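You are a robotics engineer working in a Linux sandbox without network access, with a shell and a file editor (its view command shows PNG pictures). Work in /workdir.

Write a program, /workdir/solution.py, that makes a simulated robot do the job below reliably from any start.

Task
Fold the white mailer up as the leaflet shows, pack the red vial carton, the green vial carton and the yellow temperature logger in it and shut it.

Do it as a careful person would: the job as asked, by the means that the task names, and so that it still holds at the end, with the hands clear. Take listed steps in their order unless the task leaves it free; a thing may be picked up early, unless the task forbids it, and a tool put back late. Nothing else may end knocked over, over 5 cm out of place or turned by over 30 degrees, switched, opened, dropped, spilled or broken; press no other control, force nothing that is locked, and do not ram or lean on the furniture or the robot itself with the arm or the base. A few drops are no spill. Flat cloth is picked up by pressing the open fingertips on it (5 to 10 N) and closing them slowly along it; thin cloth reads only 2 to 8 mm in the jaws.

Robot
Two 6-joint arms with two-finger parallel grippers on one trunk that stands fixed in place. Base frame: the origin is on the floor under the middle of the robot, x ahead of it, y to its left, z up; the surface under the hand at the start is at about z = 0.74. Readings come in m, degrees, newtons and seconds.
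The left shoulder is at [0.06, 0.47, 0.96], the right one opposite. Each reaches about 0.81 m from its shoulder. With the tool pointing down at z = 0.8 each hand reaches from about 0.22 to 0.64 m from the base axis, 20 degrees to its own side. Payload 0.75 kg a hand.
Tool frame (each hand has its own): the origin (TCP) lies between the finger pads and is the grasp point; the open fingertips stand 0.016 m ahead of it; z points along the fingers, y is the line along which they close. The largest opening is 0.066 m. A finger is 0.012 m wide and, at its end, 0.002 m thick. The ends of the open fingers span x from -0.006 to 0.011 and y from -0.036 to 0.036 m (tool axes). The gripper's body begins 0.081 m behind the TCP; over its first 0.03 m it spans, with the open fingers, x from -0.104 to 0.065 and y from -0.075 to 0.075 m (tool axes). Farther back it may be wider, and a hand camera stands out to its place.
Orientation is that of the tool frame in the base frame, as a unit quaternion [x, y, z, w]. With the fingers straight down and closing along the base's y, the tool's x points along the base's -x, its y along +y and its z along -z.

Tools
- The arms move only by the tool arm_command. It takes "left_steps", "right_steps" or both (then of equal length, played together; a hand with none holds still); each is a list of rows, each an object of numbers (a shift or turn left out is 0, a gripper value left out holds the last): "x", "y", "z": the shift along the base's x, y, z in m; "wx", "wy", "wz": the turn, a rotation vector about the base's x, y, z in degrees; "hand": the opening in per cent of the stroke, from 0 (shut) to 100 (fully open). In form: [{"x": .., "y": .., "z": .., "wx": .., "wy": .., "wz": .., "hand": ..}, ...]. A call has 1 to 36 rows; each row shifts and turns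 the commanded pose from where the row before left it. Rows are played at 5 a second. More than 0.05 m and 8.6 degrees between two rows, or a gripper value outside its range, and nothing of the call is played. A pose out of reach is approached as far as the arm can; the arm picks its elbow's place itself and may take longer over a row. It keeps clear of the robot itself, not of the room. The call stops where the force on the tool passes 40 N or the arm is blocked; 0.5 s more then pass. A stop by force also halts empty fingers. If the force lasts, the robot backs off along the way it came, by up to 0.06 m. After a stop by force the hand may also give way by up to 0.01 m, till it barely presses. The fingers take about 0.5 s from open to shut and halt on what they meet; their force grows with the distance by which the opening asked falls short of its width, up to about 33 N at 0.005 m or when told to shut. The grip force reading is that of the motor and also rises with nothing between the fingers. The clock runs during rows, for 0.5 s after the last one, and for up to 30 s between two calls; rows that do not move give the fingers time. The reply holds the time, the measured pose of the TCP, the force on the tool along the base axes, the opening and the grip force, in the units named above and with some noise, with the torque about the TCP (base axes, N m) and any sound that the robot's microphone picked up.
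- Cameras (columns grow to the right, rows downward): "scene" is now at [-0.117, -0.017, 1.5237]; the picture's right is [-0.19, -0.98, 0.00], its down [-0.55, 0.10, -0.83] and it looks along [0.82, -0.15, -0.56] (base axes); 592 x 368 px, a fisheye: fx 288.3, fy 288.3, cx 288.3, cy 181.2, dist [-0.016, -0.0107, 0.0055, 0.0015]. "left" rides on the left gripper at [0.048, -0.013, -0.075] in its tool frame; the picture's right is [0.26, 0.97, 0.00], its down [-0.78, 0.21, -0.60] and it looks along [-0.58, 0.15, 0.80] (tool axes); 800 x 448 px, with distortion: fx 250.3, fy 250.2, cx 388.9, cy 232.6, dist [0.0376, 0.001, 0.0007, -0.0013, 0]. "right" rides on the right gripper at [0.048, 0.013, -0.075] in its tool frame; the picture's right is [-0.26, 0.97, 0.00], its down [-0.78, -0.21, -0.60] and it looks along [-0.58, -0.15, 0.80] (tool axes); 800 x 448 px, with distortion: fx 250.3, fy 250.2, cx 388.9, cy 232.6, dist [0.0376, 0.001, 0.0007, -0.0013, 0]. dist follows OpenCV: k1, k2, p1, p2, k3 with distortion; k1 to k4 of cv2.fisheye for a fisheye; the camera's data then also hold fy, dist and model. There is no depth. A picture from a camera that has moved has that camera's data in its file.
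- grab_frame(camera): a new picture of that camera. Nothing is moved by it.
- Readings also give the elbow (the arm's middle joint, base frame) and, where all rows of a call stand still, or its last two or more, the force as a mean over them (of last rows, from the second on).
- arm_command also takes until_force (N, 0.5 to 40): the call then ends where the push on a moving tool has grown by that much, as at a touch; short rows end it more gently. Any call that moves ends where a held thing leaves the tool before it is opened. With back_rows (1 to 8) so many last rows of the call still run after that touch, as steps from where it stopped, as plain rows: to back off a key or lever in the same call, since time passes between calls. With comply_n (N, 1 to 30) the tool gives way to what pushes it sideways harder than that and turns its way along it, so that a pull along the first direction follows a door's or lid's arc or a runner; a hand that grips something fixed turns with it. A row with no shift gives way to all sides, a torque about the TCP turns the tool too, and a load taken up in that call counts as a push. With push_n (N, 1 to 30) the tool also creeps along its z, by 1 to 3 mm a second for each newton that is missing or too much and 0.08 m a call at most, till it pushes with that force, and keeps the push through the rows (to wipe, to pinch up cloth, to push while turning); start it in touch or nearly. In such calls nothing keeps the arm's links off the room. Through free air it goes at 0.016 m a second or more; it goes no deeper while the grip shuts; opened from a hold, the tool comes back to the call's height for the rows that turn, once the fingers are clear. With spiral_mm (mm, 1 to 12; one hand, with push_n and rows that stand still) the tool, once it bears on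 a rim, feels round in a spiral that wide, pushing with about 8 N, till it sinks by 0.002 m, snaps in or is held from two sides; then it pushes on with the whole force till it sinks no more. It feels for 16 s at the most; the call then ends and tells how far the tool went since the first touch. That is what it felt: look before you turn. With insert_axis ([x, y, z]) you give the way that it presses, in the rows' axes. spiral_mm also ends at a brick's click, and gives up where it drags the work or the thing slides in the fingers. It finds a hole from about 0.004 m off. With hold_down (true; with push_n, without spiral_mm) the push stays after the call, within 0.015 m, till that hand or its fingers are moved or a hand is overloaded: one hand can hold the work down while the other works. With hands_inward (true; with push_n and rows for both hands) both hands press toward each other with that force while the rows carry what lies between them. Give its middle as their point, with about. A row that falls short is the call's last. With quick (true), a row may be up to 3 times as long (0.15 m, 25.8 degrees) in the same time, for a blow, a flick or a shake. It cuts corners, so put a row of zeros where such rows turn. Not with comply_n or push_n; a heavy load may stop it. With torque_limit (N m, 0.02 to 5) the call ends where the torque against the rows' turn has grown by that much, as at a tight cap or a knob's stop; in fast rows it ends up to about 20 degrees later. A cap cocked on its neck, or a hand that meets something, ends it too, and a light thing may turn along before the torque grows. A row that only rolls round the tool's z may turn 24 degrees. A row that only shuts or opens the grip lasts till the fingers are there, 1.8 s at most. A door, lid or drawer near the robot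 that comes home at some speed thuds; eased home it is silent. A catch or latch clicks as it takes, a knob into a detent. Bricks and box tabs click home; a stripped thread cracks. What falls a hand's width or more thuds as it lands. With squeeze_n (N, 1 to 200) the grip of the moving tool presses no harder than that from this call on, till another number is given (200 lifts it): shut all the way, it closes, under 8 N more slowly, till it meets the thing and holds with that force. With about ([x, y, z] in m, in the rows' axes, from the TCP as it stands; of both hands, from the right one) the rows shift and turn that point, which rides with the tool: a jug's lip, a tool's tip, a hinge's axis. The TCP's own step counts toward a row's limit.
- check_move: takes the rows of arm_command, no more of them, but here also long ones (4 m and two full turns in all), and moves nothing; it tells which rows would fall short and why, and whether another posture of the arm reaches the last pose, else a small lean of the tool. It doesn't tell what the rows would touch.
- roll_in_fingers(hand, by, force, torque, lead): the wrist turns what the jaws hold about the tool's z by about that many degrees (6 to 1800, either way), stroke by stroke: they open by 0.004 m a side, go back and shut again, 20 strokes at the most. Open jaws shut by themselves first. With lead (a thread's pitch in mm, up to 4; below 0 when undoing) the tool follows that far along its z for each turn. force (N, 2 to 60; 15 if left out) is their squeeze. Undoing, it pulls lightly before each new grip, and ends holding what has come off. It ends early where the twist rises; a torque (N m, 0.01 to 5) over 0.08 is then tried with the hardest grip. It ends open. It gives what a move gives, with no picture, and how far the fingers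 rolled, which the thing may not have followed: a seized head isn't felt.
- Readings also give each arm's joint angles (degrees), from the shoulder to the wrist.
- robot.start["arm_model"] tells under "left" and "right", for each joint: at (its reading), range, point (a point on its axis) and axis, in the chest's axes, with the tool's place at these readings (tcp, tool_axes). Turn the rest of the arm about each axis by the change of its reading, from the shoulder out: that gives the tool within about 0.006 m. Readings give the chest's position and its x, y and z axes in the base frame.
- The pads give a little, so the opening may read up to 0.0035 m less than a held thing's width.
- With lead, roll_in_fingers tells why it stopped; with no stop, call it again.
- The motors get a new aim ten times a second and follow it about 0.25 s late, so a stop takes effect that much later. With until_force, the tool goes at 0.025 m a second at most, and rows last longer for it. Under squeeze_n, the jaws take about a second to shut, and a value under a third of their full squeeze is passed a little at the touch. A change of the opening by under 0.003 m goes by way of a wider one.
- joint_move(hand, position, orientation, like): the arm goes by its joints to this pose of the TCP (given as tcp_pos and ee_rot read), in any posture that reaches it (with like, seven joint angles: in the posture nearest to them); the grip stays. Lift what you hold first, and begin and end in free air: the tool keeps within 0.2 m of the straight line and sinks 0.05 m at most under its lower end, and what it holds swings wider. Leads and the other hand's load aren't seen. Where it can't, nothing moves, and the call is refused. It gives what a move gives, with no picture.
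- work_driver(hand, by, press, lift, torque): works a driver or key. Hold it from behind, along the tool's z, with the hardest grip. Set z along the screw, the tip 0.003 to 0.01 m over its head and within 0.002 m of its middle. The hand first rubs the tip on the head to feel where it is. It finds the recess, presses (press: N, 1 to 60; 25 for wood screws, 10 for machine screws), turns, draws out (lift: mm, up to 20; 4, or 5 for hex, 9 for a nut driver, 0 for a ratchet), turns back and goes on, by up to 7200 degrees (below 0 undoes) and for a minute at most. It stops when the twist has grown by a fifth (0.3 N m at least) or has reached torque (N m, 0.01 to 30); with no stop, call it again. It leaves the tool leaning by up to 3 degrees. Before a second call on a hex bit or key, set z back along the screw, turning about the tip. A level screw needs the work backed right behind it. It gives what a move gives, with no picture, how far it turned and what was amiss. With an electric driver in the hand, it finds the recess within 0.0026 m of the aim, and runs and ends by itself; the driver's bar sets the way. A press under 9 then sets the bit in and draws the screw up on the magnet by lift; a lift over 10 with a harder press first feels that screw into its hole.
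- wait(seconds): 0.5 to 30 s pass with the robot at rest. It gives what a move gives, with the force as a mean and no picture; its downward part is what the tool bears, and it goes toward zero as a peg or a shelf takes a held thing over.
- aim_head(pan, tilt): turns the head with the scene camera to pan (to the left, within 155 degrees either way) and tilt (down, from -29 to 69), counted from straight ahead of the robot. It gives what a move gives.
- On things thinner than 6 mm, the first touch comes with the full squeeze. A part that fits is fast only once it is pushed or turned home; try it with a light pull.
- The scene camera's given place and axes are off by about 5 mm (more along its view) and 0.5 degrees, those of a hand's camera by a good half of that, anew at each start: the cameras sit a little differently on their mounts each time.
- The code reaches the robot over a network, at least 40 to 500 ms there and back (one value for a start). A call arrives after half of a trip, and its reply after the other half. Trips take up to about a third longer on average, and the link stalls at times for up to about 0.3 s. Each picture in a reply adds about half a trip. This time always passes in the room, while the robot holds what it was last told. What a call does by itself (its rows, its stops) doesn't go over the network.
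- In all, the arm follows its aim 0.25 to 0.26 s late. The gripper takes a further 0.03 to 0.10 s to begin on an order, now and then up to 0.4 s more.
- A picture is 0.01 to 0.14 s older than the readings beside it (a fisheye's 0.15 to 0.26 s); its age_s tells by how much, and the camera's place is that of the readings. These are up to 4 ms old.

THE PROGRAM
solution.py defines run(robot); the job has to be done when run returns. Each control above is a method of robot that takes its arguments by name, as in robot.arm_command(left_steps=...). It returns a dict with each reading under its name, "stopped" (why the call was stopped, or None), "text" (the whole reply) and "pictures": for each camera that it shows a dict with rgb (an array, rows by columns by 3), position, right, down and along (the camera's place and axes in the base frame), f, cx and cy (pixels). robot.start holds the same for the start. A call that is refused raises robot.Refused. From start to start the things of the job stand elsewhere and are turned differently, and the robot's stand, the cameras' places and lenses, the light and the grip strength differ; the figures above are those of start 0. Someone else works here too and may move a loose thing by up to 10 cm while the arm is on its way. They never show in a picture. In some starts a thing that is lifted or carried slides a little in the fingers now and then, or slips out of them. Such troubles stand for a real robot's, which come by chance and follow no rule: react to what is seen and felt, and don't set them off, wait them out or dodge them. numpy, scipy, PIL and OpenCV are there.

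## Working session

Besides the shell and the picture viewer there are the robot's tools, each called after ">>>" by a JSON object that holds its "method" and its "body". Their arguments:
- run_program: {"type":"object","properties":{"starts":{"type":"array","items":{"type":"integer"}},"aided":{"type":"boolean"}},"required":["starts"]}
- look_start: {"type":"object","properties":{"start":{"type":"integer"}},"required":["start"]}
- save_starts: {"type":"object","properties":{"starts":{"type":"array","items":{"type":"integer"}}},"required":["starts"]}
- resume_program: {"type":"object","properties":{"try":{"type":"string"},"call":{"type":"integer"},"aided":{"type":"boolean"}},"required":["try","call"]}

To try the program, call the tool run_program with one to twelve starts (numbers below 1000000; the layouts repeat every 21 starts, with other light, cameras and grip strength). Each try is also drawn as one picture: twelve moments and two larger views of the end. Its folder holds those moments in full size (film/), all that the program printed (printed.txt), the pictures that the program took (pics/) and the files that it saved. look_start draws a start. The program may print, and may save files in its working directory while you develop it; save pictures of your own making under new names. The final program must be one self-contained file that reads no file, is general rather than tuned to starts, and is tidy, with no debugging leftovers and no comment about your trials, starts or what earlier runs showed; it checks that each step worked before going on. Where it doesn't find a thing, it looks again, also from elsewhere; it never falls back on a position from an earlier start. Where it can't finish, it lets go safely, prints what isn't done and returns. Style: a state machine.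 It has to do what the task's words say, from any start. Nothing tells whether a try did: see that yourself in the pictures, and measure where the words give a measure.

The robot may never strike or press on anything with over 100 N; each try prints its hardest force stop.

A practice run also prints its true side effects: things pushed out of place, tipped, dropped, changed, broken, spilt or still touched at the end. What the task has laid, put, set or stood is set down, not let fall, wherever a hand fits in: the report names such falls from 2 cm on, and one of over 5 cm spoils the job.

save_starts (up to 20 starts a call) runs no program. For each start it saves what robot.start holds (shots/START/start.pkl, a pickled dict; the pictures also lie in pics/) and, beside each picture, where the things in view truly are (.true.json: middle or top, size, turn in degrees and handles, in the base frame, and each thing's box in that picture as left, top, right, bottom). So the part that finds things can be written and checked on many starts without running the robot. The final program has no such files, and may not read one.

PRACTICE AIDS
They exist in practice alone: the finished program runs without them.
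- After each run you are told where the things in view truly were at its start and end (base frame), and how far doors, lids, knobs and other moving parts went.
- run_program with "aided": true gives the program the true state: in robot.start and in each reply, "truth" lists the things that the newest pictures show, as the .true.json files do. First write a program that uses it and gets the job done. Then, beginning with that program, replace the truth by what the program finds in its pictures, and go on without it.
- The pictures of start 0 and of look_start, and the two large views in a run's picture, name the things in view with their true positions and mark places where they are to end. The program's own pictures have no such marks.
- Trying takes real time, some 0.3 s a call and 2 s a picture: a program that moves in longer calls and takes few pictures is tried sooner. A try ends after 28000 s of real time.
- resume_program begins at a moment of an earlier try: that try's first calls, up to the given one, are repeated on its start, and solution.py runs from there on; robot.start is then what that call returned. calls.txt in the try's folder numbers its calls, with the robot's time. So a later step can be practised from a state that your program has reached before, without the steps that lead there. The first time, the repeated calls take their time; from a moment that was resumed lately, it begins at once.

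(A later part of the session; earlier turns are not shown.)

```bash
cd /workdir && cat dev/job0.py dev/e4.py dev/debug.py
```

```text
def mm(*p):
    return np.array(p, float) / 1000


def pose(p, along, closing, camera=(-1, 0, 0.3), span=0.0):
    """Fingertip pose with the camera on the side nearest to a direction.

    With span (the jaws' opening), p is the end of one pad and the other lies that far along closing."""
    T = aim(p, along, closing) @ shift(0, span / 2, 0)
    return T if T[:3, 0] @ camera > 0 else T @ turn((0, 0, 1), 180)


def park(hand):
    return aim((0.33, hand.sign * 0.36, 1.02), (0, 0, -1), (0, 1, 0))

def survey(rig):
    for hand in rig.hands.values():
        rig.jump(hand, park(hand))
    rig.take(rig.robot.aim_head(pan=0, tilt=48))
    box = find_blank(rig.look())
    print('blank', box[:3, 3] * 1e3, yaw_of(box))
    seen = []
    for hand in rig.hands.values():
        s = hand.sign
        c = box[:3, 3]
        for k, (p, lean, roll) in enumerate((((0.02, 0.10, 0.15), (-0.35, -0.35), 0), ((0.0, 0.10, 0.10), (0, -0.35), 70), ((0.0, 0.06, 0.08), (0, -0.8), 0))):
            along = (lean[0], s * lean[1], -1)
            rig.move({hand: aim(c + np.array(p) * (1, s, 1), along, (0, 1, 0)) @ turn((0, 0, 1), s * roll)}, speed=0.2, spin=38)
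            view = rig.look(hand)
            if k == 0:
                hand.mount_read = inv(hand.tcp) @ view.reported
                hand.mount, _, n = fit_mount(view, hand.mount_read, hand.width)
                view.pose = hand.camera(view.q)
            fit = sight_blank(view, box)
            if fit:
                seen.append((view, *fit))
                box, rms = calibrate(list(rig.hands.values()), seen, box)
            print(hand.side, fit is not None, rms, box[:3, 3] * 1e3, yaw_of(box))
        rig.move({hand: aim(c + (0, s * 0.22, 0.14), (0, -s * 0.5, -1), (0, 1, 0))}, speed=0.2)
    rig.box = box

def true_box(rig):
    """dev only: box pose from the truth of the last picture."""
    T = {t['name'].replace('white mailer ', ''): t for t in rig.last_truth}
    ang = {n: t['now'] for n, t in TRUTH.items() if 'now' in t}
    ang = {NAMES[n]: a for n, a in ang.items() if n in NAMES}
    A, Bp = [], []
    for n, t in T.items():
        m = 'floor' if n == 'white mailer' else NAMES.get(n)
        if m in CENTRES and 'centre' in t:
            A.append(apply(folded(m, ang), np.r_[CENTRES[m], 0.0015])[:2]); Bp.append(t['centre'][:2])
    A, Bp = np.array(A), np.array(Bp)
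    a, b = A - A.mean(0), Bp - Bp.mean(0)
    yaw = np.degrees(np.arctan2((a[:, 0] * b[:, 1] - a[:, 1] * b[:, 0]).sum(), (a * b).sum()))
    c = Bp.mean(0) - turn((0, 0, 1), yaw)[:2, :2] @ A.mean(0)
    return on_table(*c, yaw)
NAMES = {'front wall': 'front', 'back wall': 'back', 'lid': 'lid', 'tuck flap': 'tuck'}
CENTRES = {'floor': (0, 0), 'front': (-0.0855, 0), 'back': (0.0855, 0), 'lid': (0.170, 0)}
for s_, n_ in ((1, 'left'), (-1, 'right')):
    NAMES.update({n_ + ' ' + a: n_ + ' ' + b for a, b in (('front ear', 'front ear'), ('back ear', 'back ear'), ('outer wall', 'outer'), ('wall top', 'top'), ('inner wall', 'inner'), ('lid wing', 'wing'))})
    CENTRES.update({n_ + ' outer': (0, s_ * 0.1247), n_ + ' top': (0, s_ * 0.1597), n_ + ' inner': (0, s_ * 0.1935)})
def sync(rig, cam=None):
    rig.look(cam); B = true_box(rig); d = inv(rig.box) @ B
    print(f'   box {B[:2,3]*1e3} {yaw_of(B):.1f} moved {d[:2,3]*1e3} {yaw_of(d):.1f}', angles_now(rig).split('|')[0])
    rig.box = B

def drag(rig, goal):
    """Presses both hands on the blank and slides it to a goal."""
    both, carry = list(rig.hands.values()), goal @ inv(rig.box)
    x, y = max(rig.box[0, 3], 0.27), rig.box[1, 3]
    at = lambda h, p, z: pose((p[0], p[1], TABLE + z), (0.1, -0.5 * h.sign, -1), (0, 1, 0))
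    begin = {h: np.array([x, y + 0.085 * h.sign, TABLE]) for h in both}
    end = {h: apply(carry, begin[h]) for h in both}
    rig.move({h: at(h, begin[h], 0.04) for h in both}, opening={h: 0 for h in both})
    rig.move({h: at(h, begin[h], 0.0045) for h in both}, speed=0.06, settle=1)
    rig.move({h: at(h, begin[h], 0.004) for h in both}, speed=0.003, push={h: (0, 0, -3) for h in both})
    push = {h: 2.5 * unit(end[h] - begin[h] + 1e-6) + (0, 0, -3) for h in both}
    rig.move({h: at(h, end[h], 0.004) for h in both}, speed=0.04, push=push)
    print('short', [(end[h] - h.tip[:3, 3]) * 1e3 for h in both], [h.force for h in both])
    rig.move({h: shift(0, 0, 0.003) @ h.tip for h in both})
    rig.move({h: at(h, end[h], 0.05) for h in both}, speed=0.08)
    rig.box = goal

def hold(rig, hand, p, along, width=0.05, force=9):
    """Presses the card down with both fingertips."""
    at = lambda z: rig.box @ pose(mm(*p, z), along, cross(along, (0, 0, 1)), camera=(0, 0, 1))
    rig.move({hand: at(40)}, opening={hand: width}, speed=0.15, spin=40)
    rig.move({hand: at(5.5)}, speed=0.06, settle=1)
    rig.move({hand: at(5)}, speed=0.001, push={hand: (0, 0, -force)})

def let_go(rig, hand, up=0.06):
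    rig.move({hand: hand.aimed}, push={})
    rig.move({hand: shift(0, 0, up) @ hand.aimed}, speed=0.1)

def lift_edge(rig, hand, hinge, out, length, to=50, force=7, lean=0.3, rows=5, inward=0.0, probe=None):
    """Lifts a flat flap by the friction of one pad on its edge. hinge: a point of the crease; out: toward the edge."""
    B, out, up = rig.box, np.array(out, float), np.array([0, 0, 1.0])
    def at(degrees, r):
        a = np.radians(degrees)
        return B @ pose(hinge + r * (np.cos(a) * out + np.sin(a) * up), -lean * out - up, up - out, span=STROKE)
    def load(degrees):
        a = np.radians(degrees)
        ray, tangent = np.cos(a) * out + np.sin(a) * up, np.cos(a) * up - np.sin(a) * out
        return B[:3, :3] @ (1.5 * min(1, degrees / 10) * tangent - force * ray)
    rig.move({hand: shift(0, 0, 0.02) @ at(0, length + 0.008)}, opening={hand: STROKE}, speed=0.15, spin=40)
    rig.move({hand: at(0, length + 0.006)}, speed=0.04, settle=2)
    steps = [(at(0, length + 0.002), (0, 0, -1.5)), (at(0, length - 0.002), (0, 0, -1.5)), (at(0, length - 0.002), load(0) / 2 + (0, 0, -1)), (at(0, length - 0.002), load(0))]
    rig.follow(hand, steps)
    print('   load', fing(rig, hand), hand.force, [h.force for h in rig.hands.values() if h is not hand], end='')
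    rig.follow(hand, [(at(t * to, length - 0.002 - t * inward), load(t * to)) for t in np.arange(1, rows + 1) / rows])
    print(' top', fing(rig, hand), hand.force, [h.force for h in rig.hands.values() if h is not hand])
    if probe: probe()
    rig.move({hand: frame(B[:3, :3] @ out * 0.035) @ at(to, length)}, speed=0.05)
def fing(rig,h):
    P=[(inv(rig.box)@h.tip@shift(0,s*h.width/2,0))[:3,3]*1e3 for s in(-1,1)]
    return min(P,key=lambda p:p[2])
def run(robot):
  try:
    rig,_=make_rig(robot); L,R=rig.left,rig.right
    for hf in (9,13):
      hold(rig,L,(80,35),(0.0,-0.6,-0.82),force=hf); sync(rig,R)
      for kw in (dict(force=5),dict(force=7),dict(force=7,inward=0.003),dict(force=7,lean=0.1),dict(force=10),dict(force=7,rows=12)):
        print(hf,kw); kw.setdefault('rows',3)
        lift_edge(rig,R,mm(84,-90,0.6),(0,-1,0),0.049,to=28,probe=lambda:sync(rig,R),**kw)
        at=lambda z: rig.box@pose(mm(84,-128,z),(0,0.3,-1),(0,1,1),span=STROKE)
        rig.move({R:[at(30),at(3.5),at(30)]},speed=0.08); sync(rig,R)
      let_go(rig,L,0.03)
  finally: debug_save()
import pickle
np.set_printoptions(suppress=True, precision=1, linewidth=200)
LOG = []
TRUTH = {}
def debug_view(rig, view, reply):
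    name = view.hand.side if view.hand else 'scene'
    rig.last_truth = reply.get('truth') or []
    for t in reply.get('truth') or []:
        TRUTH[t['name'].replace('white mailer ', '')] = dict(t, time=rig.reply['time'])
    LOG.append(dict(cam=name, pic=reply['pictures'][name], pose=view.pose, truth=reply.get('truth'), time=rig.reply['time'],
                    q={s: h.q for s, h in rig.hands.items()}, lead={s: h.lead for s, h in rig.hands.items()}, tip={s: h.tip for s, h in rig.hands.items()},
                    width={s: h.width for s, h in rig.hands.items()}, box=getattr(rig, 'box', None)))
TAKES = []
def debug_take(rig):
    TAKES.append((rig.robot.n, {s: (h.command, h.q, h.force, np.array(rig.reply[s + '_ft_torque']), h.aimed, h.tip, h.push) for s, h in rig.hands.items()}))
def debug_save():
    pickle.dump(LOG, open('log.pkl', 'wb')); pickle.dump(TAKES, open('takes.pkl', 'wb'))
import base64
RESUME = None
class Counted:
    def __init__(s, robot, n=0): s._r = robot; s.n = n; s.start = robot.start; s.Refused = robot.Refused
    def __getattr__(s, k):
        f = getattr(s._r, k)
        def g(**kw):
            s.n += 1
            r = f(**kw)
            odd = [l for l in r['text'].split('\n') if not l.startswith(('time:', 'left_', 'right_', 'chest ', 'head pan', 'taken', 'left joints allow', 'right joints allow', 'truth', 'stops so far'))]
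            if odd: print(f'<{s.n}>', ' / '.join(odd)[:400])
            return r
        return g
import io, types
class _P(pickle.Pickler):
    def persistent_id(s, o):
        if isinstance(o, type) and o.__module__ == Rig.__module__: return o.__name__
        if isinstance(o, Counted): return 'ROBOT'
    def reducer_override(s, o):
        if isinstance(o, View): return (int, ())
        if type(o).__module__ == Rig.__module__ and not isinstance(o, (type, Counted)): return (object.__new__, (type(o),), o.__dict__)
        return NotImplemented
def checkpoint(rig, name, extra=None):
    rig.reply = {k: v for k, v in rig.reply.items() if k != 'pictures'}
    with open(f'ck_{name}.pkl', 'wb') as f: _P(f).dump((rig.robot.n, rig, extra))
    print('CHECKPOINT', name, rig.robot.n, 't', rig.reply['time'])
def make_rig(robot):
    c = Counted(robot)
    if RESUME is None:
        return Rig(c), None
    class U(pickle.Unpickler):
        def persistent_load(s, n): return c if n == 'ROBOT' else globals()[n]
    c.n, rig, extra = U(io.BytesIO(base64.b64decode(RESUME))).load()
    return rig, extra
def angles_now(rig, *names):
    T = {t['name'].replace('white mailer ', ''): t for t in rig.last_truth}
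    s = ' '.join(f"{n}={t['now']:.0f}" for n, t in T.items() if 'now' in t and (abs(t['now']) > 0.5 or n in names))
    m = T.get('white mailer')
    return s + (f" | box {m['centre']} {m['yaw']} tilt {m['tilt']}" if m else '')
def report(rig, tag, hand=None, cam='none'):
    if cam != 'none': rig.look(cam)
    else: rig.last_truth = rig.reply.get('truth') or []
    extra = ''
    if hand: extra = f"tip {(inv(rig.box) @ hand.tip)[:3, 3] * 1e3} off {(inv(rig.box) @ hand.tip - inv(rig.box) @ hand.aimed)[:3, 3] * 1e3} F {hand.force}"
    print(f"[{rig.robot.n}] {tag}", extra, angles_now(rig))
```

```bash
cd /workdir && cat dev/kin.py dev/view.py
```

```text
import numpy as np
import cv2
from scipy.ndimage import gaussian_filter, map_coordinates
from scipy.spatial.transform import Rotation

SIDES = ('left', 'right')
JOINTS = [0, 1, 3, 4, 5, 6]          # the readings list a fixed joint too


# ---------------------------------------------------------------- geometry

def unit(v):
    v = np.asarray(v, float)
    return v / np.linalg.norm(v)


def cross(a, b):
    return np.array([a[1] * b[2] - a[2] * b[1], a[2] * b[0] - a[0] * b[2], a[0] * b[1] - a[1] * b[0]])


def rotm(w):
    """Rotation matrix of a rotation vector in radians."""
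    return cv2.Rodrigues(np.asarray(w, float).reshape(3, 1))[0]


def rotv(R):
    return Rotation.from_matrix(R[:3, :3]).as_rotvec()


def frame(p=(0, 0, 0), R=None):
    T = np.eye(4)
    T[:3, 3] = p
    if R is not None:
        T[:3, :3] = R
    return T


def inv(T):
    return frame(-T[:3, :3].T @ T[:3, 3], T[:3, :3].T)


def apply(T, P):
    return np.asarray(P, float) @ T[:3, :3].T + T[:3, 3]


def turn(axis, degrees, point=(0, 0, 0)):
    """The motion that turns about an axis through a point."""
    R = rotm(unit(axis) * np.radians(degrees))
    return frame(point - R @ np.asarray(point, float), R)


def shift(x, y, z):
    return frame((x, y, z))


def blend(A, B, t):
    R = rotm(t * rotv(B[:3, :3] @ A[:3, :3].T)) @ A[:3, :3]
    return frame(A[:3, 3] + t * (B[:3, 3] - A[:3, 3]), R)


def gap(A, B):
    """Distance (m) and angle (degrees) between two poses."""
    return np.linalg.norm(A[:3, 3] - B[:3, 3]), np.degrees(np.linalg.norm(rotv(A[:3, :3] @ B[:3, :3].T)))


class Chain:
    """Kinematics of one arm, from the model that the robot reports."""

    def __init__(self, model, chest):
        self.at = np.radians(np.array(model['at'])[JOINTS])
        self.limits = np.radians(np.array(model['range'])[JOINTS])
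        self.points = apply(chest, np.array(model['point'])[JOINTS])
        self.axes = np.array([chest[:3, :3] @ unit(model['axis'][j]) for j in JOINTS])
        self.tool = chest @ frame(model['tcp'], Rotation.from_matrix(np.array(model['tool_axes']).T).as_matrix())

    def links(self, q):
        """Tool pose, and a point on each joint's axis with that axis."""
        R, t, points, axes = np.eye(3), np.zeros(3), [], []
        for p, a, d in zip(self.points, self.axes, q - self.at):
            points.append(R @ p + t)
            axes.append(R @ a)
            R = R @ rotm(a * d)
            t = points[-1] - R @ p
        return frame(t, R) @ self.tool, np.array(points), np.array(axes)

    def fk(self, q):
        return self.links(q)[0]

    def jacobian(self, q):
        T, points, axes = self.links(q)
        return T, np.vstack([np.cross(axes, T[:3, 3] - points).T, axes.T])

    def ik(self, target, q):
        """Joint angles nearest to q for a tool pose, and what is left of the error (m)."""
        scale = np.array([1, 1, 1, 0.2, 0.2, 0.2])
        for _ in range(60):
            T, J = self.jacobian(q)
            e = np.r_[target[:3, 3] - T[:3, 3], rotv(target[:3, :3] @ T[:3, :3].T)] * scale
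            if np.linalg.norm(e) < 2e-5:
                break
            J = J * scale[:, None]
            d = np.linalg.solve(J.T @ J + (1e-6 + 0.01 * e @ e) * np.eye(6), J.T @ e)
            q = np.clip(q + d / max(1, np.abs(d).max() / 0.4), *self.limits.T)
        return q, np.linalg.norm(e)


# ---------------------------------------------------------------- pictures

class View:
    """One picture with its lens and the camera pose that the robot reported."""

    def __init__(self, pic):
        self.rgb = np.asarray(pic['rgb'])
        self.height, self.width = self.rgb.shape[:2]
        axes = np.array([pic['right'], pic['down'], pic['along']], float).T
        self.reported = frame(pic['position'], Rotation.from_matrix(axes).as_matrix())
        self.pose = self.reported
        self.focal = np.array([pic['f'], pic.get('fy', pic['f'])], float)
        self.centre = np.array([pic['cx'], pic['cy']], float)
        self.dist = np.r_[pic.get('dist', []), np.zeros(5)][:5]
        self.fisheye = pic.get('model') == 'fisheye'
        self.pale = gaussian_filter(self.rgb.min(2).astype(np.float32), 0.7)
        self.bright = gaussian_filter(self.rgb.max(2).astype(np.float32), 0.7)

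    def pixels(self, X):
        """Pixels of points given in the camera's frame."""
        z = np.maximum(X[..., 2], 1e-3)
        x, y, k = X[..., 0] / z, X[..., 1] / z, self.dist
        r2 = x * x + y * y
        if self.fisheye:
            r = np.sqrt(r2) + 1e-12
            t = np.arctan(r)
            s = t * (1 + k[0] * t ** 2 + k[1] * t ** 4 + k[2] * t ** 6 + k[3] * t ** 8) / r
            xd, yd = x * s, y * s
        else:
            r2 = np.minimum(r2, 20)
            s = 1 + k[0] * r2 + k[1] * r2 ** 2 + k[4] * r2 ** 3
            xd = x * s + 2 * k[2] * x * y + k[3] * (r2 + 2 * x * x)
            yd = y * s + k[2] * (r2 + 2 * y * y) + 2 * k[3] * x * y
        return np.stack([xd, yd], -1) * self.focal + self.centre

    def project(self, P):
        return self.pixels(apply(inv(self.pose), P))

    def inside(self, px, margin=3):
        return ((px[..., 0] > margin) & (px[..., 0] < self.width - 1 - margin)
                & (px[..., 1] > margin) & (px[..., 1] < self.height - 1 - margin))

    def rays(self, px):
        """Base-frame directions of pixels."""
        px = np.asarray(px, float).reshape(-1, 1, 2)
        K = np.array([[self.focal[0], 0, self.centre[0]], [0, self.focal[1], self.centre[1]], [0, 0, 1]])
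        if self.fisheye:
            xy = cv2.fisheye.undistortPoints(px, K, self.dist[:4].copy())
        else:
            xy = cv2.undistortPoints(px, K, self.dist)
        return np.c_[xy.reshape(-1, 2), np.ones(len(px))] @ self.pose[:3, :3].T

    def on_plane(self, px, z):
        d = self.rays(px)
        return self.pose[:3, 3] + d * ((z - self.pose[2, 3]) / np.minimum(d[:, 2], -1e-3))[:, None]

    def sample(self, image, px):
        return map_coordinates(image, [px[..., 1], px[..., 0]], order=1, mode='nearest')

    def normals(self, X, tangent, outward):
        """Pixels of edge points (camera frame) and the edges' outward normals in the picture."""
        px = self.pixels(X)
        t = self.pixels(X + 1e-3 * tangent) - px
        n = np.c_[t[:, 1], -t[:, 0]] / (np.linalg.norm(t, axis=1)[:, None] + 1e-9)
        side = ((self.pixels(X + 1e-3 * outward) - px) * n).sum(1)
        return px, n * np.where(side < 0, -1, 1)[:, None]

    def find_steps(self, image, px, n, reach, least, floor=None):
        """Along each normal, the strongest fall of the image (not to below floor): offsets, and which were found."""
        s = np.arange(-reach - 2, reach + 2.1, 0.5)
        line = self.sample(image, px[:, None] + n[:, None] * s[None, :, None])
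        fall = line[:, :-4] - line[:, 4:]
        if floor is not None:
            fall = np.where(np.c_[line[:, 8:], np.repeat(line[:, -1:], 4, 1)] > floor, fall, 0)
        k = np.clip(np.argmax(fall, 1), 1, fall.shape[1] - 2)
        i = np.arange(len(k))
        bend = fall[i, k - 1] - 2 * fall[i, k] + fall[i, k + 1]
        fine = 0.25 * (fall[i, k - 1] - fall[i, k + 1]) / np.where(bend < -1e-6, bend, -1e9)
        offset = s[2:-2][k] + np.clip(fine, -0.5, 0.5)
        return offset, (fall[i, k] > least) & (np.abs(offset) < reach) & self.inside(px)


def sample_edges(segments, spacing):
    """Points, tangents and outward normals along (start, end, outward) segments."""
    P, T, N = [], [], []
    for a, b, out in segments:
        a, b = np.asarray(a, float), np.asarray(b, float)
        n = max(1, int(np.linalg.norm(b - a) / spacing))
        for t in (np.arange(n) + 0.5) / n:
            P.append(a + t * (b - a))
            T.append(unit(b - a))
            N.append(out)
    return np.array(P), np.array(T), np.array(N, float)


def nudged(T, d):
    """A pose shifted by d[:3] and turned by d[3:] about its own origin, along the outer axes."""
    return frame(T[:3, 3] + d[:3], rotm(d[3:]) @ T[:3, :3])


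def fit_camera(view, pose, edges, image, reaches, sigma, least, floor=None):
    """Camera pose (in the edges' frame) that lays the model's edges on the picture's.

    Returns the pose, its information matrix, and the number of edge points that agree."""
    P, T, N = edges
    start, prior = pose, np.diag(1 / np.repeat(sigma, 3) ** 2)
    for reach in reaches:
        R = pose[:3, :3]
        X = apply(inv(pose), P)
        px, n = view.normals(X, T @ R, N @ R)
        offset, ok = view.find_steps(image, px, n, reach, least, floor)
        ok &= X[:, 2] > 0.02
        goal, n, Q = (px + n * offset[:, None])[ok], n[ok], P[ok]

        def misses(camera):
            return ((view.pixels(apply(inv(camera), Q)) - goal) * n).sum(1)

        for _ in range(4):
            r = misses(pose)
            J = np.stack([(misses(nudged(pose, d)) - r) / 1e-5 for d in np.eye(6) * 1e-5], 1)
            scale = 0.2 * reach + 0.1
            w = 1 / (scale ** 2 + r ** 2)
            info = J.T @ (J * w[:, None])
            away = np.r_[pose[:3, 3] - start[:3, 3], rotv(pose @ inv(start))]
            pose = nudged(pose, -np.linalg.solve(info + prior, J.T @ (w * r) + prior @ away))
    return pose, info, int((np.abs(misses(pose)) < 0.8).sum())


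def finger_edges(width, shape=None):
    """The outline of both fingertips as the hand's own camera sees it, in the tool frame."""
    far0, far1, near0, near1, pad, back, rise = FINGER if shape is None else shape
    segments = []
    for s in (-1, 1):
        y = width / 2
        segments += [((far0, s * (y + rise), 0.015), (far1, s * (y + pad), -0.012), (-1, 0, 0)),
                     ((near0, s * (y + rise + 0.002), 0.015), (near1, s * (y + back), -0.012), (1, s, 0))]
        segments += [((far0 + 0.002, s * (y + rise), 0.016), (near0 - 0.002, s * (y + rise), 0.016), (0, 0, 1))] * 3
    return sample_edges(segments, 0.0015)


FINGER = (-0.0018, -0.0111, 0.0085, 0.0144, 0.0026, 0.0124, 0.0002)


def fit_mount(view, mount, width, shape=None):
    """Where the camera sits on its hand, from the fingertips in its picture."""
    edges = P, T, N = finger_edges(width, shape)
    dark = -np.log(view.bright + 10)
    steps = np.arange(-0.009, 0.0091, 0.001)
    trials = np.stack(np.meshgrid(steps, steps, steps[::2]), -1).reshape(-1, 3)
    R = mount[:3, :3]
    X = apply(inv(mount), P)
    n = view.normals(X, T @ R, N @ R)[1]
    px = view.pixels(X[None] - trials[:, None])
    score = np.clip(view.sample(dark, px - 2 * n) - view.sample(dark, px + 2 * n), -0.3, 0.5).mean(1)
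    guess = mount @ frame(trials[np.argmax(score)])
    image = -np.minimum(view.bright, 140)
    return fit_camera(view, guess, edges, image, (5, 3, 2), (0.005, np.radians(0.02)), 4)
```

```bash
cd /workdir && cat dev/model.py dev/calib.py tools/geo.py tools/t4.py tools/build.py tools/common.py tools/mont.py tools/takes.py; ls runs/ ; ls start0/pics
```

```text
# ---------------------------------------------------------------- the mailer
# Its frame: origin on the table under the middle of the floor, x toward the lid, y left, z up.

CARD = 0.003
TABLE = 0.74


def mirrored(half):
    return half + [(u, -v) for u, v in reversed(half)]


def build_panels():
    """name -> (parent, a point of the crease, its axis, outline), all as on the flat blank."""
    table = {'floor': (None, (0, 0), (1, 0), mirrored([(-54, 93), (54, 93)])),
             'front': ('floor', (-54, 0), (0, 1), mirrored([(-117, 90), (-54, 90)])),
             'back': ('floor', (54, 0), (0, -1), mirrored([(54, 90), (117, 90)])),
             'lid': ('back', (117, 0), (0, -1), mirrored([(117, 82), (221.5, 82)])),
             'tuck': ('lid', (221.5, 0), (0, -1),
                      mirrored([(221.5, 77.5), (258, 77.5), (268, 75), (275.5, 67), (277.5, 58)]))}
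    ear = [(57, 90), (57, 135), (61, 139), (99.5, 139), (113.5, 114), (115, 90)]
    for s, side in ((1, 'left'), (-1, 'right')):
        for name, parent, v, shape in (
                ('front ear', 'front', 90, [(-u, v) for u, v in reversed(ear)]),
                ('back ear', 'back', 90, ear),
                ('outer', 'floor', 93.2, [(-55, 93.2), (-55, 156.3), (55, 156.3), (55, 93.2)]),
                ('top', side + ' outer', 156.3, [(-51, 156.3), (-51, 163.1), (51, 163.1), (51, 156.3)]),
                ('inner', side + ' top', 163.1, [(-51, 163.1), (-48, 224), (48, 224), (51, 163.1)]),
                ('wing', 'lid', 82, [(120, 82), (125, 98), (135, 111), (148, 124), (164, 135.5), (196, 135.5),
                                     (215, 82)])):
            table[side + ' ' + name] = (parent, (0, s * v), (s, 0), [(a, s * b) for a, b in shape[::s]])
    return {name: (parent, np.r_[np.array(point) / 1000, CARD / 2], np.r_[axis, 0.0], np.array(shape) / 1000)
            for name, (parent, point, axis, shape) in table.items()}


PANELS = build_panels()


def folded(name, angles):
    """Takes points of a panel from the flat blank to where they are with the creases at these angles."""
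    parent, point, axis, _ = PANELS[name]
    if parent is None:
        return np.eye(4)
    return folded(parent, angles) @ turn(axis, angles.get(name, 0), point)


def blank_edges():
    """The flat blank's free edges and its slots."""
    runs = [[(277.5, 0), (277.5, 58), (275.5, 67), (268, 75), (258, 77.5), (224, 77.5)],
            [(214, 85), (196, 135.5), (164, 135.5), (148, 124), (135, 111), (125, 98)],
            [(114.8, 95), (113.5, 114), (99.5, 139), (62, 139)], [(55, 141), (55, 154)],
            [(50.7, 165), (48, 224), (40, 224)], [(14, 224), (-14, 224)], [(-40, 224), (-48, 224), (-50.7, 165)],
            [(-55, 154), (-55, 141)], [(-62, 139), (-99.5, 139), (-113.5, 114), (-114.8, 95)],
            [(-117, 88), (-117, 13)]]
    runs += [[(u - 11.5, 89), (u + 11.5, 89), (u + 11.5, 84), (u - 11.5, 84), (u - 11.5, 89)] for u in (-27.5, 27.5)]
    segments = []
    for run in runs:
        for a, b in zip(run, run[1:]):
            du, dv = unit(np.subtract(b, a))
            for s in (1, -1):
                segments.append(((a[0] / 1e3, s * a[1] / 1e3, CARD), (b[0] / 1e3, s * b[1] / 1e3, CARD),
                                 (dv, -s * du, 0)))
    return sample_edges(segments, 0.004)


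BLANK_EDGES = blank_edges()


def on_table(x, y, yaw, z=TABLE):
    return shift(x, y, z) @ turn((0, 0, 1), yaw)


def yaw_of(T):
    return np.degrees(np.arctan2(T[1, 0], T[0, 0]))


def find_blank(view):
    """Rough place of the flat blank in a picture, by laying its shape over the table's plane; or None."""
    cell = 0.004
    x, y = np.arange(-0.1, 0.85, cell), np.arange(-0.6, 0.6, cell)
    X, Y = np.meshgrid(x, y, indexing='ij')
    px = view.project(np.stack([X, Y, np.full_like(X, TABLE)], -1))
    grey = np.where(view.inside(px), view.sample(view.pale, px), 0)
    desk = grey[(X > 0.25) & (X < 0.62) & (np.abs(Y) < 0.45) & (grey > 0)]
    low, high = np.percentile(desk, [35, 93])
    white = np.where(grey > (low + high) / 2, 1, np.where(grey > 0.65 * low, -1, 0)).astype(np.float32)
    half, best = 76, (0, None)
    for yaw in range(-90, 91, 3):
        R = turn((0, 0, 1), yaw)[:2, :2]
        shape = np.zeros((2 * half + 1,) * 2, np.uint8)
        for panel in PANELS.values():
            cv2.fillPoly(shape, [np.round((panel[3] @ R.T)[:, ::-1] / cell + half).astype(np.int32)], 1)
        kernel = 2.0 * shape - cv2.dilate(shape, np.ones((11, 11), np.uint8))
        score = cv2.filter2D(white, -1, kernel.astype(np.float32), borderType=cv2.BORDER_CONSTANT)
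        i, j = np.unravel_index(np.argmax(score), score.shape)
        if score[i, j] / np.abs(kernel).sum() > best[0]:
            best = (score[i, j] / np.abs(kernel).sum(), on_table(x[i], y[j], yaw))
    return best[1] if best[0] > 0.4 else None


# ---------------------------------------------------------------- calibration on the flat blank

def sight_blank(view, box, wide=True):
    """Fits the flat blank in a hand's picture. Returns the camera's pose in its frame and the fit's weight."""
    floor = 0.55 * np.median(view.pale[view.pale > 45])
    reaches = (30, 20, 12, 8, 5, 3, 3) if wide else (10, 6, 4, 3, 3)
    pose, info, count = fit_camera(view, inv(box) @ view.pose, BLANK_EDGES, view.pale, reaches,
                                   (0.006, np.radians(1.5)), 14, min(floor, 48))
    return (pose, info) if count > 90 else None


def calibrate(hands, sightings, box):
    """Finds the arms' errors and the blank's place that agree best with all sightings."""
    from_x = lambda x: shift(0, 0, x[3]) @ box @ shift(x[0], x[1], 0) @ turn((0, 0, 1), np.degrees(x[2]))
    size = len(ERROR_SIGMA)
    play = np.diag(np.r_[[0.0007] * 3, [np.radians(0.15)] * 3] ** 2)
    weights = [np.linalg.cholesky(np.linalg.inv(4 * np.linalg.inv(info) + play)).T for _, _, info in sightings]

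    def residuals(x):
        errors = {hand: x[4 + size * i:4 + size * (i + 1)] for i, hand in enumerate(hands)}
        out = [x[:4] / (0.05, 0.05, 0.2, 0.002)] + [e / ERROR_SIGMA for e in errors.values()]
        for (view, pose, _), weight in zip(sightings, weights):
            model = inv(from_x(x)) @ view.hand.camera(view.q, errors[view.hand])
            out.append(weight @ np.r_[model[:3, 3] - pose[:3, 3], rotv(model @ inv(pose))])
        return np.concatenate(out)

    x = np.r_[np.zeros(4), np.concatenate([hand.error for hand in hands])]
    for _ in range(3):
        r = residuals(x)
        J = np.stack([(residuals(x + d) - r) / 1e-5 for d in np.eye(len(x)) * 1e-5], 1)
        w = 1 / np.sqrt(1 + (r / 3) ** 2)
        x = x - np.linalg.lstsq(J * w[:, None], r * w, rcond=None)[0]
    for i, hand in enumerate(hands):
        hand.error = x[4 + size * i:4 + size * (i + 1)]
    return from_x(x), float(np.sqrt(np.mean(residuals(x) ** 2)))
# offline geometry checks: exec after common.py
from scipy.spatial import cKDTree, ConvexHull
ST=pickle.load(open('/workdir/shots/0/start.pkl','rb'))
def _box(x,y,z): return np.array([(a,b,c) for a in x for b in y for c in z],float)
SECT=[(.016,.002,-.002,.0085),(-.005,.010,-.009,.013),(-.022,.018,-.015,.017),(-.045,.026,-.025,.022),(-.078,.028,-.03,.025)]
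def gripper_parts(side,w):
    P={}
    for s in(-1,1):
        for i,(a,b) in enumerate(zip(SECT,SECT[1:])):
            P[f'f{"+" if s>0 else "-"}{i}']=np.array([(x,s*(w/2+t),z) for z,T,x0,x1 in(a,b) for x in(x0,x1) for t in(0,T)])
    o=-.013 if side=='left' else .013
    P['rail']=_box((-.035,.02),(-.075,.075),(-.078,-.11)); P['cam']=_box((.03,.065),(o-.025,o+.025),(-.075,-.105))
    P['dummy']=np.r_[_box((-.06,-.104),(-.025,.025),(-.09,)),_box((-.04,-.11),(-.025,.025),(-.15,))]
    P['wrist']=_box((-.03,.03),(-.035,.035),(-.11,-.22))
    return P
def _surf(V,d=0.003):
    H=ConvexHull(V,qhull_options='QJ'); out=[]
    for t in H.simplices:
        a,b,c=V[t]; n=int(max(np.linalg.norm(b-a),np.linalg.norm(c-a),np.linalg.norm(c-b))/d)+1
        i,j=np.meshgrid(np.arange(n+1),np.arange(n+1)); k=i+j<=n
        out.append(a+np.outer(i[k]/n,b-a)+np.outer(j[k]/n,c-a))
    out=np.vstack(out); return out[np.unique(np.round(out/d*1.5),axis=0,return_index=True)[1]]
_C={}
def cloud(side,w):
    k=(side,round(w,3))
    if k not in _C: _C[k]={n:_surf(V,0.0015 if n[-1]=='0' else 0.004) for n,V in gripper_parts(side,w).items()}
    return _C[k]
def panel_dist(P,name,angles,B):
    X=apply(inv(B@folded(name,angles)),P); poly=PANELS[name][3]
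    a=poly; b=np.roll(poly,-1,0); e=b-a
    t=np.clip(((X[:,None,:2]-a)*e).sum(2)/(e*e).sum(1),0,1); d=np.linalg.norm(X[:,None,:2]-a-t[...,None]*e,axis=2).min(1)
    cr=e[:,0]*(X[:,None,1]-a[:,1])-e[:,1]*(X[:,None,0]-a[:,0]); ins=(cr>=0).all(1)|(cr<=0).all(1)
    h=np.abs(X[:,2]-CARD/2)-CARD/2
    return np.where(ins,np.where(h<0.0008,-np.maximum(d,1e-4),h),np.hypot(d,np.maximum(h,0))).min()
class Geo:
    def __init__(s,B):
        s.B=B; s.h={k:Hand(k,ST) for k in SIDES}; s.q={k:s.h[k].q for k in SIDES}; s.frames=[]; s.state={}
    def check(s,tag,poses,angles,near=0.004,draw=True,quiet=False):
        """poses: side -> (tip pose in box frame, width)"""
        s.state.update(poses); out=[tag]; allp={}; solids=[]
        for k,(T,w) in s.state.items():
            T=s.B@T; q,miss=s.h[k].joints_for(T,s.q[k]); s.q[k]=q; tool=T@inv(TIP)
            C={n:apply(tool,V) for n,V in cloud(k,w).items()}
            _,pts,_=s.h[k].chain.links(q)
            arm=pts[2]+np.outer(np.linspace(0,1,40),pts[4]-pts[2])
            allp[k]=np.vstack(list(C.values())); solids+=[(apply(tool,V),(70,70,150) if k=='left' else (70,130,70)) for V in gripper_parts(k,w).values()]
            if k not in poses: continue
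            body=np.vstack([v for n,v in C.items() if n[0]!='f']); A=allp[k]; low=A[(A[:,2]>0.79)&(A[:,2]<0.92)]
            m=f"{k[0].upper()} q{np.degrees(q).round().astype(int)}"
            if miss>0.001: m+=f' MISS {miss*1e3:.0f}'
            if body[:,2].min()<TABLE+0.02: m+=f' bodyz {(body[:,2].min()-TABLE)*1e3:.0f}'
            if A[:,2].min()<TABLE-0.0005: m+=f' TABLE {(A[:,2].min()-TABLE)*1e3:.0f}'
            if len(low) and low[:,0].min()<0.19: m+=f' deck {low[:,0].min()*1e3:.0f}'
            if ((arm[:,2]<0.94)&(arm[:,0]<0.21)).any(): m+=' ARMDECK'
            for p in PANELS:
                if panel_dist(A[::7],p,angles,s.B)>0.02: continue
                hits={n:panel_dist(V,p,angles,s.B) for n,V in C.items()}; hits={n:d for n,d in hits.items() if d<near}
                if hits: n=min(hits,key=hits.get); m+=f" [{p}:{n} {hits[n]*1e3:.0f}]"
            out.append(m)
        if len(allp)==2:
            d=cKDTree(allp['left']).query(allp['right'][::2])[0].min()
            if d<0.04: out.append(f'HANDS {d*1e3:.0f}')
        if not quiet: print(' '.join(out))
        if draw: s.frames.append((tag,solids,dict(angles)))
    def draw(s,views=((0,10),(90,10),(30,50)),cols=2,size=(300,230),sel=None):
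        ims=[]
        for tag,solids,angles in (s.frames if sel is None else [s.frames[i] for i in sel]):
            row=[]
            for az,el in views:
                az,el=np.radians([az,el]); f=np.array([np.cos(az)*np.cos(el),np.sin(az)*np.cos(el),-np.sin(el)]); r=unit(cross(f,(0,0,1))); u=cross(r,f)
                W,H=size; im=np.full((H,W,3),110,np.uint8); zb=np.full((H,W),9.); c=s.B[:3,3]+(0.01,0,0.07); k=W/0.5; tris=[]
                for p in PANELS:
                    V=apply(s.B@folded(p,angles),np.c_[PANELS[p][3],np.full(len(PANELS[p][3]),CARD/2)]); tris.append((V,(235,240,240),True))
                for V,col in solids:
                    for t in ConvexHull(V,qhull_options='QJ').simplices: tris.append((V[t],col,False))
                yy,xx=np.mgrid[:H,:W]
                for V,col,line in tris:
                    X=np.c_[W/2+k*(V-c)@r,H/2-k*(V-c)@u,(V-c)@f]; m=np.zeros((H,W),np.uint8); cv2.fillPoly(m,[np.round(X[:,:2]).astype(np.int32)],1)
                    if line: cv2.polylines(m,[np.round(X[:,:2]).astype(np.int32)],True,2)
                    i=m>0; co=np.linalg.lstsq(np.c_[X[:,:2],np.ones(len(X))],X[:,2],rcond=None)[0]
                    z=np.clip(co[0]*xx[i]+co[1]*yy[i]+co[2],X[:,2].min(),X[:,2].max()); ok=z<zb[i]+(0.001 if line else 0)
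                    n=cross(V[1]-V[0],V[2]-V[0]); n=n/(np.linalg.norm(n)+1e-12); sh=0.6+0.4*abs(n@unit((.3,.5,.8)))
                    I,J=yy[i][ok],xx[i][ok]; zb[I,J]=z[ok]; im[I,J]=np.where((m[I,J]==2)[:,None],30,np.array(col)*sh)
                row.append(im)
            row=np.hstack(row); cv2.putText(row,tag,(3,14),0,0.5,(0,255,255),1); ims.append(row)
        while len(ims)%cols: ims.append(ims[0]*0)
        cv2.imwrite('/workdir/v/a.png',np.vstack([np.hstack(ims[i:i+cols]) for i in range(0,len(ims),cols)]))
def mm(*p): return np.array(p,float)/1000
exec(open('/workdir/tools/common.py').read()); exec(open('/workdir/tools/geo.py').read())
def finger(p, along, closing, which, width): return aim(p, along, closing) @ shift(0, -which * width / 2, 0)
g=Geo(on_table(0.35,-0.04,-10))
def fork(p,roll,d=(0,.8,-.6)): return aim(p,d,(0,1,1))@turn((0,0,1),roll)@shift(0,.033,0)
H=(aim(mm(-42,45,4),(0.45,-.8,-1),(0,1,1))@turn((0,0,1),-90),.05)
for th,roll,lid,ear in((20,0,0,37),(50,15,0,30),(90,45,0,15),(130,50,-15,0),(170,50,-55,0)):
    a={'back':th,'right back ear':ear,'lid':lid}
    g.check(f'{th}',{'right':(fork(apply(folded('back',a),mm(103,-76,-2)),roll),.066),'left':H},a)
g.draw()
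import sys,base64,os
os.chdir('/workdir')
# build.py exp [ckpt file]
src=''.join(open(f'dev/{f}.py').read()+'\n' for f in open('dev/parts.txt').read().split()+['debug']+sys.argv[1].split(','))
if len(sys.argv)>2:
    src=src.replace('RESUME = None','RESUME = %r'%base64.b64encode(open(sys.argv[2],'rb').read()).decode())
open('solution.py','w').write(src); compile(src,'s','exec')
import sys,pickle,json,os
for f in open('/workdir/dev/parts.txt').read().split(): exec(compile(open(f'/workdir/dev/{f}.py').read(),f,'exec'))
np.set_printoptions(suppress=True,precision=2,linewidth=200)
import cv2,numpy as np,glob,sys,os
# usage: mont.py rundir pattern/list cols scale
d=sys.argv[1]; sel=sys.argv[2]; cols=int(sys.argv[3]); sc=float(sys.argv[4])
f=sorted(glob.glob(d+'/pics/*.png'))
f=[n for n in f if not os.path.basename(n).startswith('000')]
if sel!='all':
    if sel in('left','right','scene'): f=[n for n in f if sel in os.path.basename(n)]
    else: f=[f[i] for i in eval(sel)]
W,H=int(800*sc),int(448*sc); a=[]
for n in f:
    im=cv2.imread(n)
    if 'scene' in n: im=im[120:300,140:460]
    else: im=im[::-1,::-1]
    im=cv2.resize(im,(W,H),interpolation=cv2.INTER_AREA if im.shape[1]>W else cv2.INTER_CUBIC)
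    cv2.putText(im,os.path.basename(n)[:-4],(3,14),0,0.5,(0,255,255),1); a.append(im)
while len(a)%cols: a.append(a[0]*0)
cv2.imwrite('v/a.png',np.vstack([np.hstack(a[i:i+cols]) for i in range(0,len(a),cols)]))
exec(open('/workdir/tools/common.py').read())
np.set_printoptions(suppress=True,precision=1,linewidth=200)
st=pickle.load(open('/workdir/shots/0/start.pkl','rb')); H={s:Hand(s,st) for s in SIDES}
import glob
d=glob.glob(f'/workdir/runs/{sys.argv[1]}*')[0]; D=pickle.load(open(d+'/takes.pkl','rb'))
if len(sys.argv)>2:
  for n,r in D:
    if int(sys.argv[3])<=n<=int(sys.argv[4]):
        c,q,F,M,aimed,tip,push=r[sys.argv[2]]; h=H[sys.argv[2]]; qc=h.chain.ik(c,q)[0]
        print(n,'tip',(tip[:3,3]-(0,0,.74))*1e3,'off',(tip-aimed)[:3,3]*1e3,'push',push,'F',F,'dq',np.degrees(qc-q),'q',np.degrees(q).round())
else:
  for s in SIDES:
    X=[];Y=[];h=H[s]
    for n,r in D:
        c,q,F,M,aimed,tip,push=r[s]; T,J=h.chain.jacobian(q); X.append(h.chain.ik(c,q)[0]-q); Y.append(-J.T@np.r_[F,M])
    X=np.array(X);Y=np.array(Y)
    for j in range(6):
        A=np.c_[X[:,j],np.ones(len(X))]; k=np.linalg.lstsq(A,Y[:,j],rcond=None)[0]; print(s,j,k,np.std(Y[:,j]-A@k).round(2),np.std(Y[:,j]).round(2))
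003_start0
004_start0
005_start0
006_start0
007_start0
007_start1
008_start0
009_start0
010_start0
011_start0
012_start0
013_start0
014_start0
015_start0
016_start0
017_start0
018_start0
019_start0
020_start0
021_start0
022_start0
023_start0
000_left.json
000_left.png
000_right.json
000_right.png
000_scene.json
000_scene.png
```

View /workdir/start0/pics/000_scene.png

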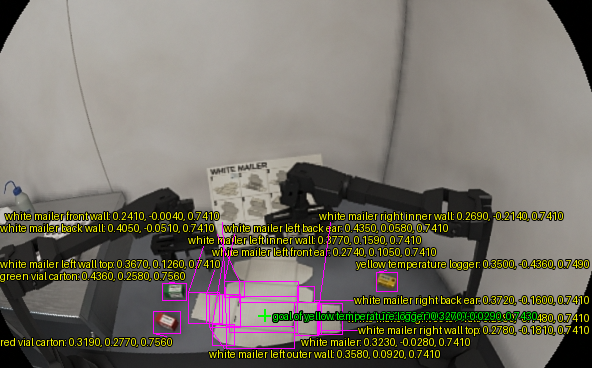

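```bash
cd /workdir && tail -32 runs/022_start0/solution.py; cat shots/0/pics/*scene*.true.json | head -c 1500
```

```text
    rig.move({hand: frame(B[:3, :3] @ out * 0.035) @ at(to, length)}, speed=0.05)
def fing(rig,h):
    P=[(inv(rig.box)@h.tip@shift(0,s*h.width/2,0))[:3,3]*1e3 for s in(-1,1)]
    return min(P,key=lambda p:p[2])

def run(robot):
  try:
    rig,_=make_rig(robot); L,R=rig.left,rig.right
    for h in (L,R): h.push=np.zeros(3)
    drag(rig,on_table(0.35,-0.04,-10))
    rig.move({h:shift(0,h.sign*0.08,0.05)@h.aimed for h in (L,R)})
    sync(rig)
    checkpoint(rig,'drag')
    hold(rig,L,(70,35),(0.1,-0.6,-0.82))
    lift_edge(rig,R,mm(84,-90,0.6),(0,-1,0),0.049); sync(rig,R)
    let_go(rig,L,0.03); hold(rig,L,(0,35),(0.35,-0.45,-0.82)); sync(rig,R)
    checkpoint(rig,'ear')
    B=rig.box
    def fork(p,roll,d=(0,.8,-.6)): return B@aim(p,d,(0,1,1))@turn((0,0,1),-roll)@shift(0,.033,0)
    rig.move({R:[fork(mm(86,-155,15),0),fork(mm(86,-148,4),0)]},speed=0.06,settle=1)
    rig.move({R:[fork(mm(86,-128,4),0),fork(mm(90,-105,9),0),fork(mm(96,-92,13),0)]},speed=0.03); sync(rig,R); print(fing(rig,R))
    st=lambda th: fork(apply(folded('back',{'back':th}),mm(103,-74,-2)),np.interp(th,(30,100),(0,50)))
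    rig.move({R:st(22)},speed=0.03); sync(rig,R)
    a=22
    for th in (50,80,115,140,160,175,130,80):
        rig.move({R:[st(t) for t in np.linspace(a,th,5)[1:]]},speed=0.04); a=th; print(th,fing(rig,R),R.force); sync(rig,R)
        if th==115:
            checkpoint(rig,'up'); rig.move({L:L.aimed}); rig.move({L:shift(-0.03,0.17,0.1)@L.aimed}); sync(rig,L)
    rig.move({R:R.aimed@shift(0,0,-0.1)}); sync(rig); sync(rig,R)
    checkpoint(rig,'back')
  finally: debug_save()

{"time_s": 0.0, "things": [{"name": "white mailer", "centre": [0.323, -0.028, 0.741], "size": [0.186, 0.108, 0.003], "yaw": -106.0, "tilt": 0, "foot_top_z": [0.74, 0.743], "box": [229, 296, 297, 332]}, {"name": "red vial carton", "centre": [0.319, 0.277, 0.756], "size": [0.064, 0.032, 0.032], "yaw": -115.0, "tilt": 0, "foot_top_z": [0.74, 0.772], "box": [153, 311, 180, 333]}, {"name": "white mailer inside", "top": [0.327, -0.029, 0.743], "size": [0.142, 0.081], "yaw": -106.0}, {"name": "green vial carton", "centre": [0.436, 0.258, 0.756], "size": [0.064, 0.032, 0.032], "yaw": -93.0, "tilt": 0, "foot_top_z": [0.74, 0.772], "box": [162, 283, 186, 300]}, {"name": "yellow temperature logger", "centre": [0.35, -0.436, 0.749], "size": [0.06, 0.036, 0.018], "yaw": -130.0, "tilt": 0, "foot_top_z": [0.74, 0.758], "box": [376, 272, 397, 291]}, {"name": "white mailer left wall top", "centre": [0.367, 0.126, 0.741], "moves": "turns", "axis": [0.96, -0.28, 0.0], "pivot": [0.366, 0.123, 0.741], "now": 0.0, "shut_open": [90.0, 0.0], "box": [206, 294, 222, 323]}, {"name": "white mailer left outer wall", "centre": [0.358, 0.092, 0.741], "moves": "turns", "axis": [0.96, -0.28, 0.0], "pivot": [0.349, 0.062, 0.741], "now": -0.0, "shut_open": [90.0, 0.0], "box": [209, 294, 240, 327]}, {"name": "white mailer left front ear",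 "centre": [0.274, 0.105, 0.741], "handles": [[0.283, 0.122, 0.741]], "moves": "turns", "axis": [0.96, -0.28, 0.0], "pivot": [0.265, 0.083, 0.741], "now": -0.0, "shut_open": [9
```

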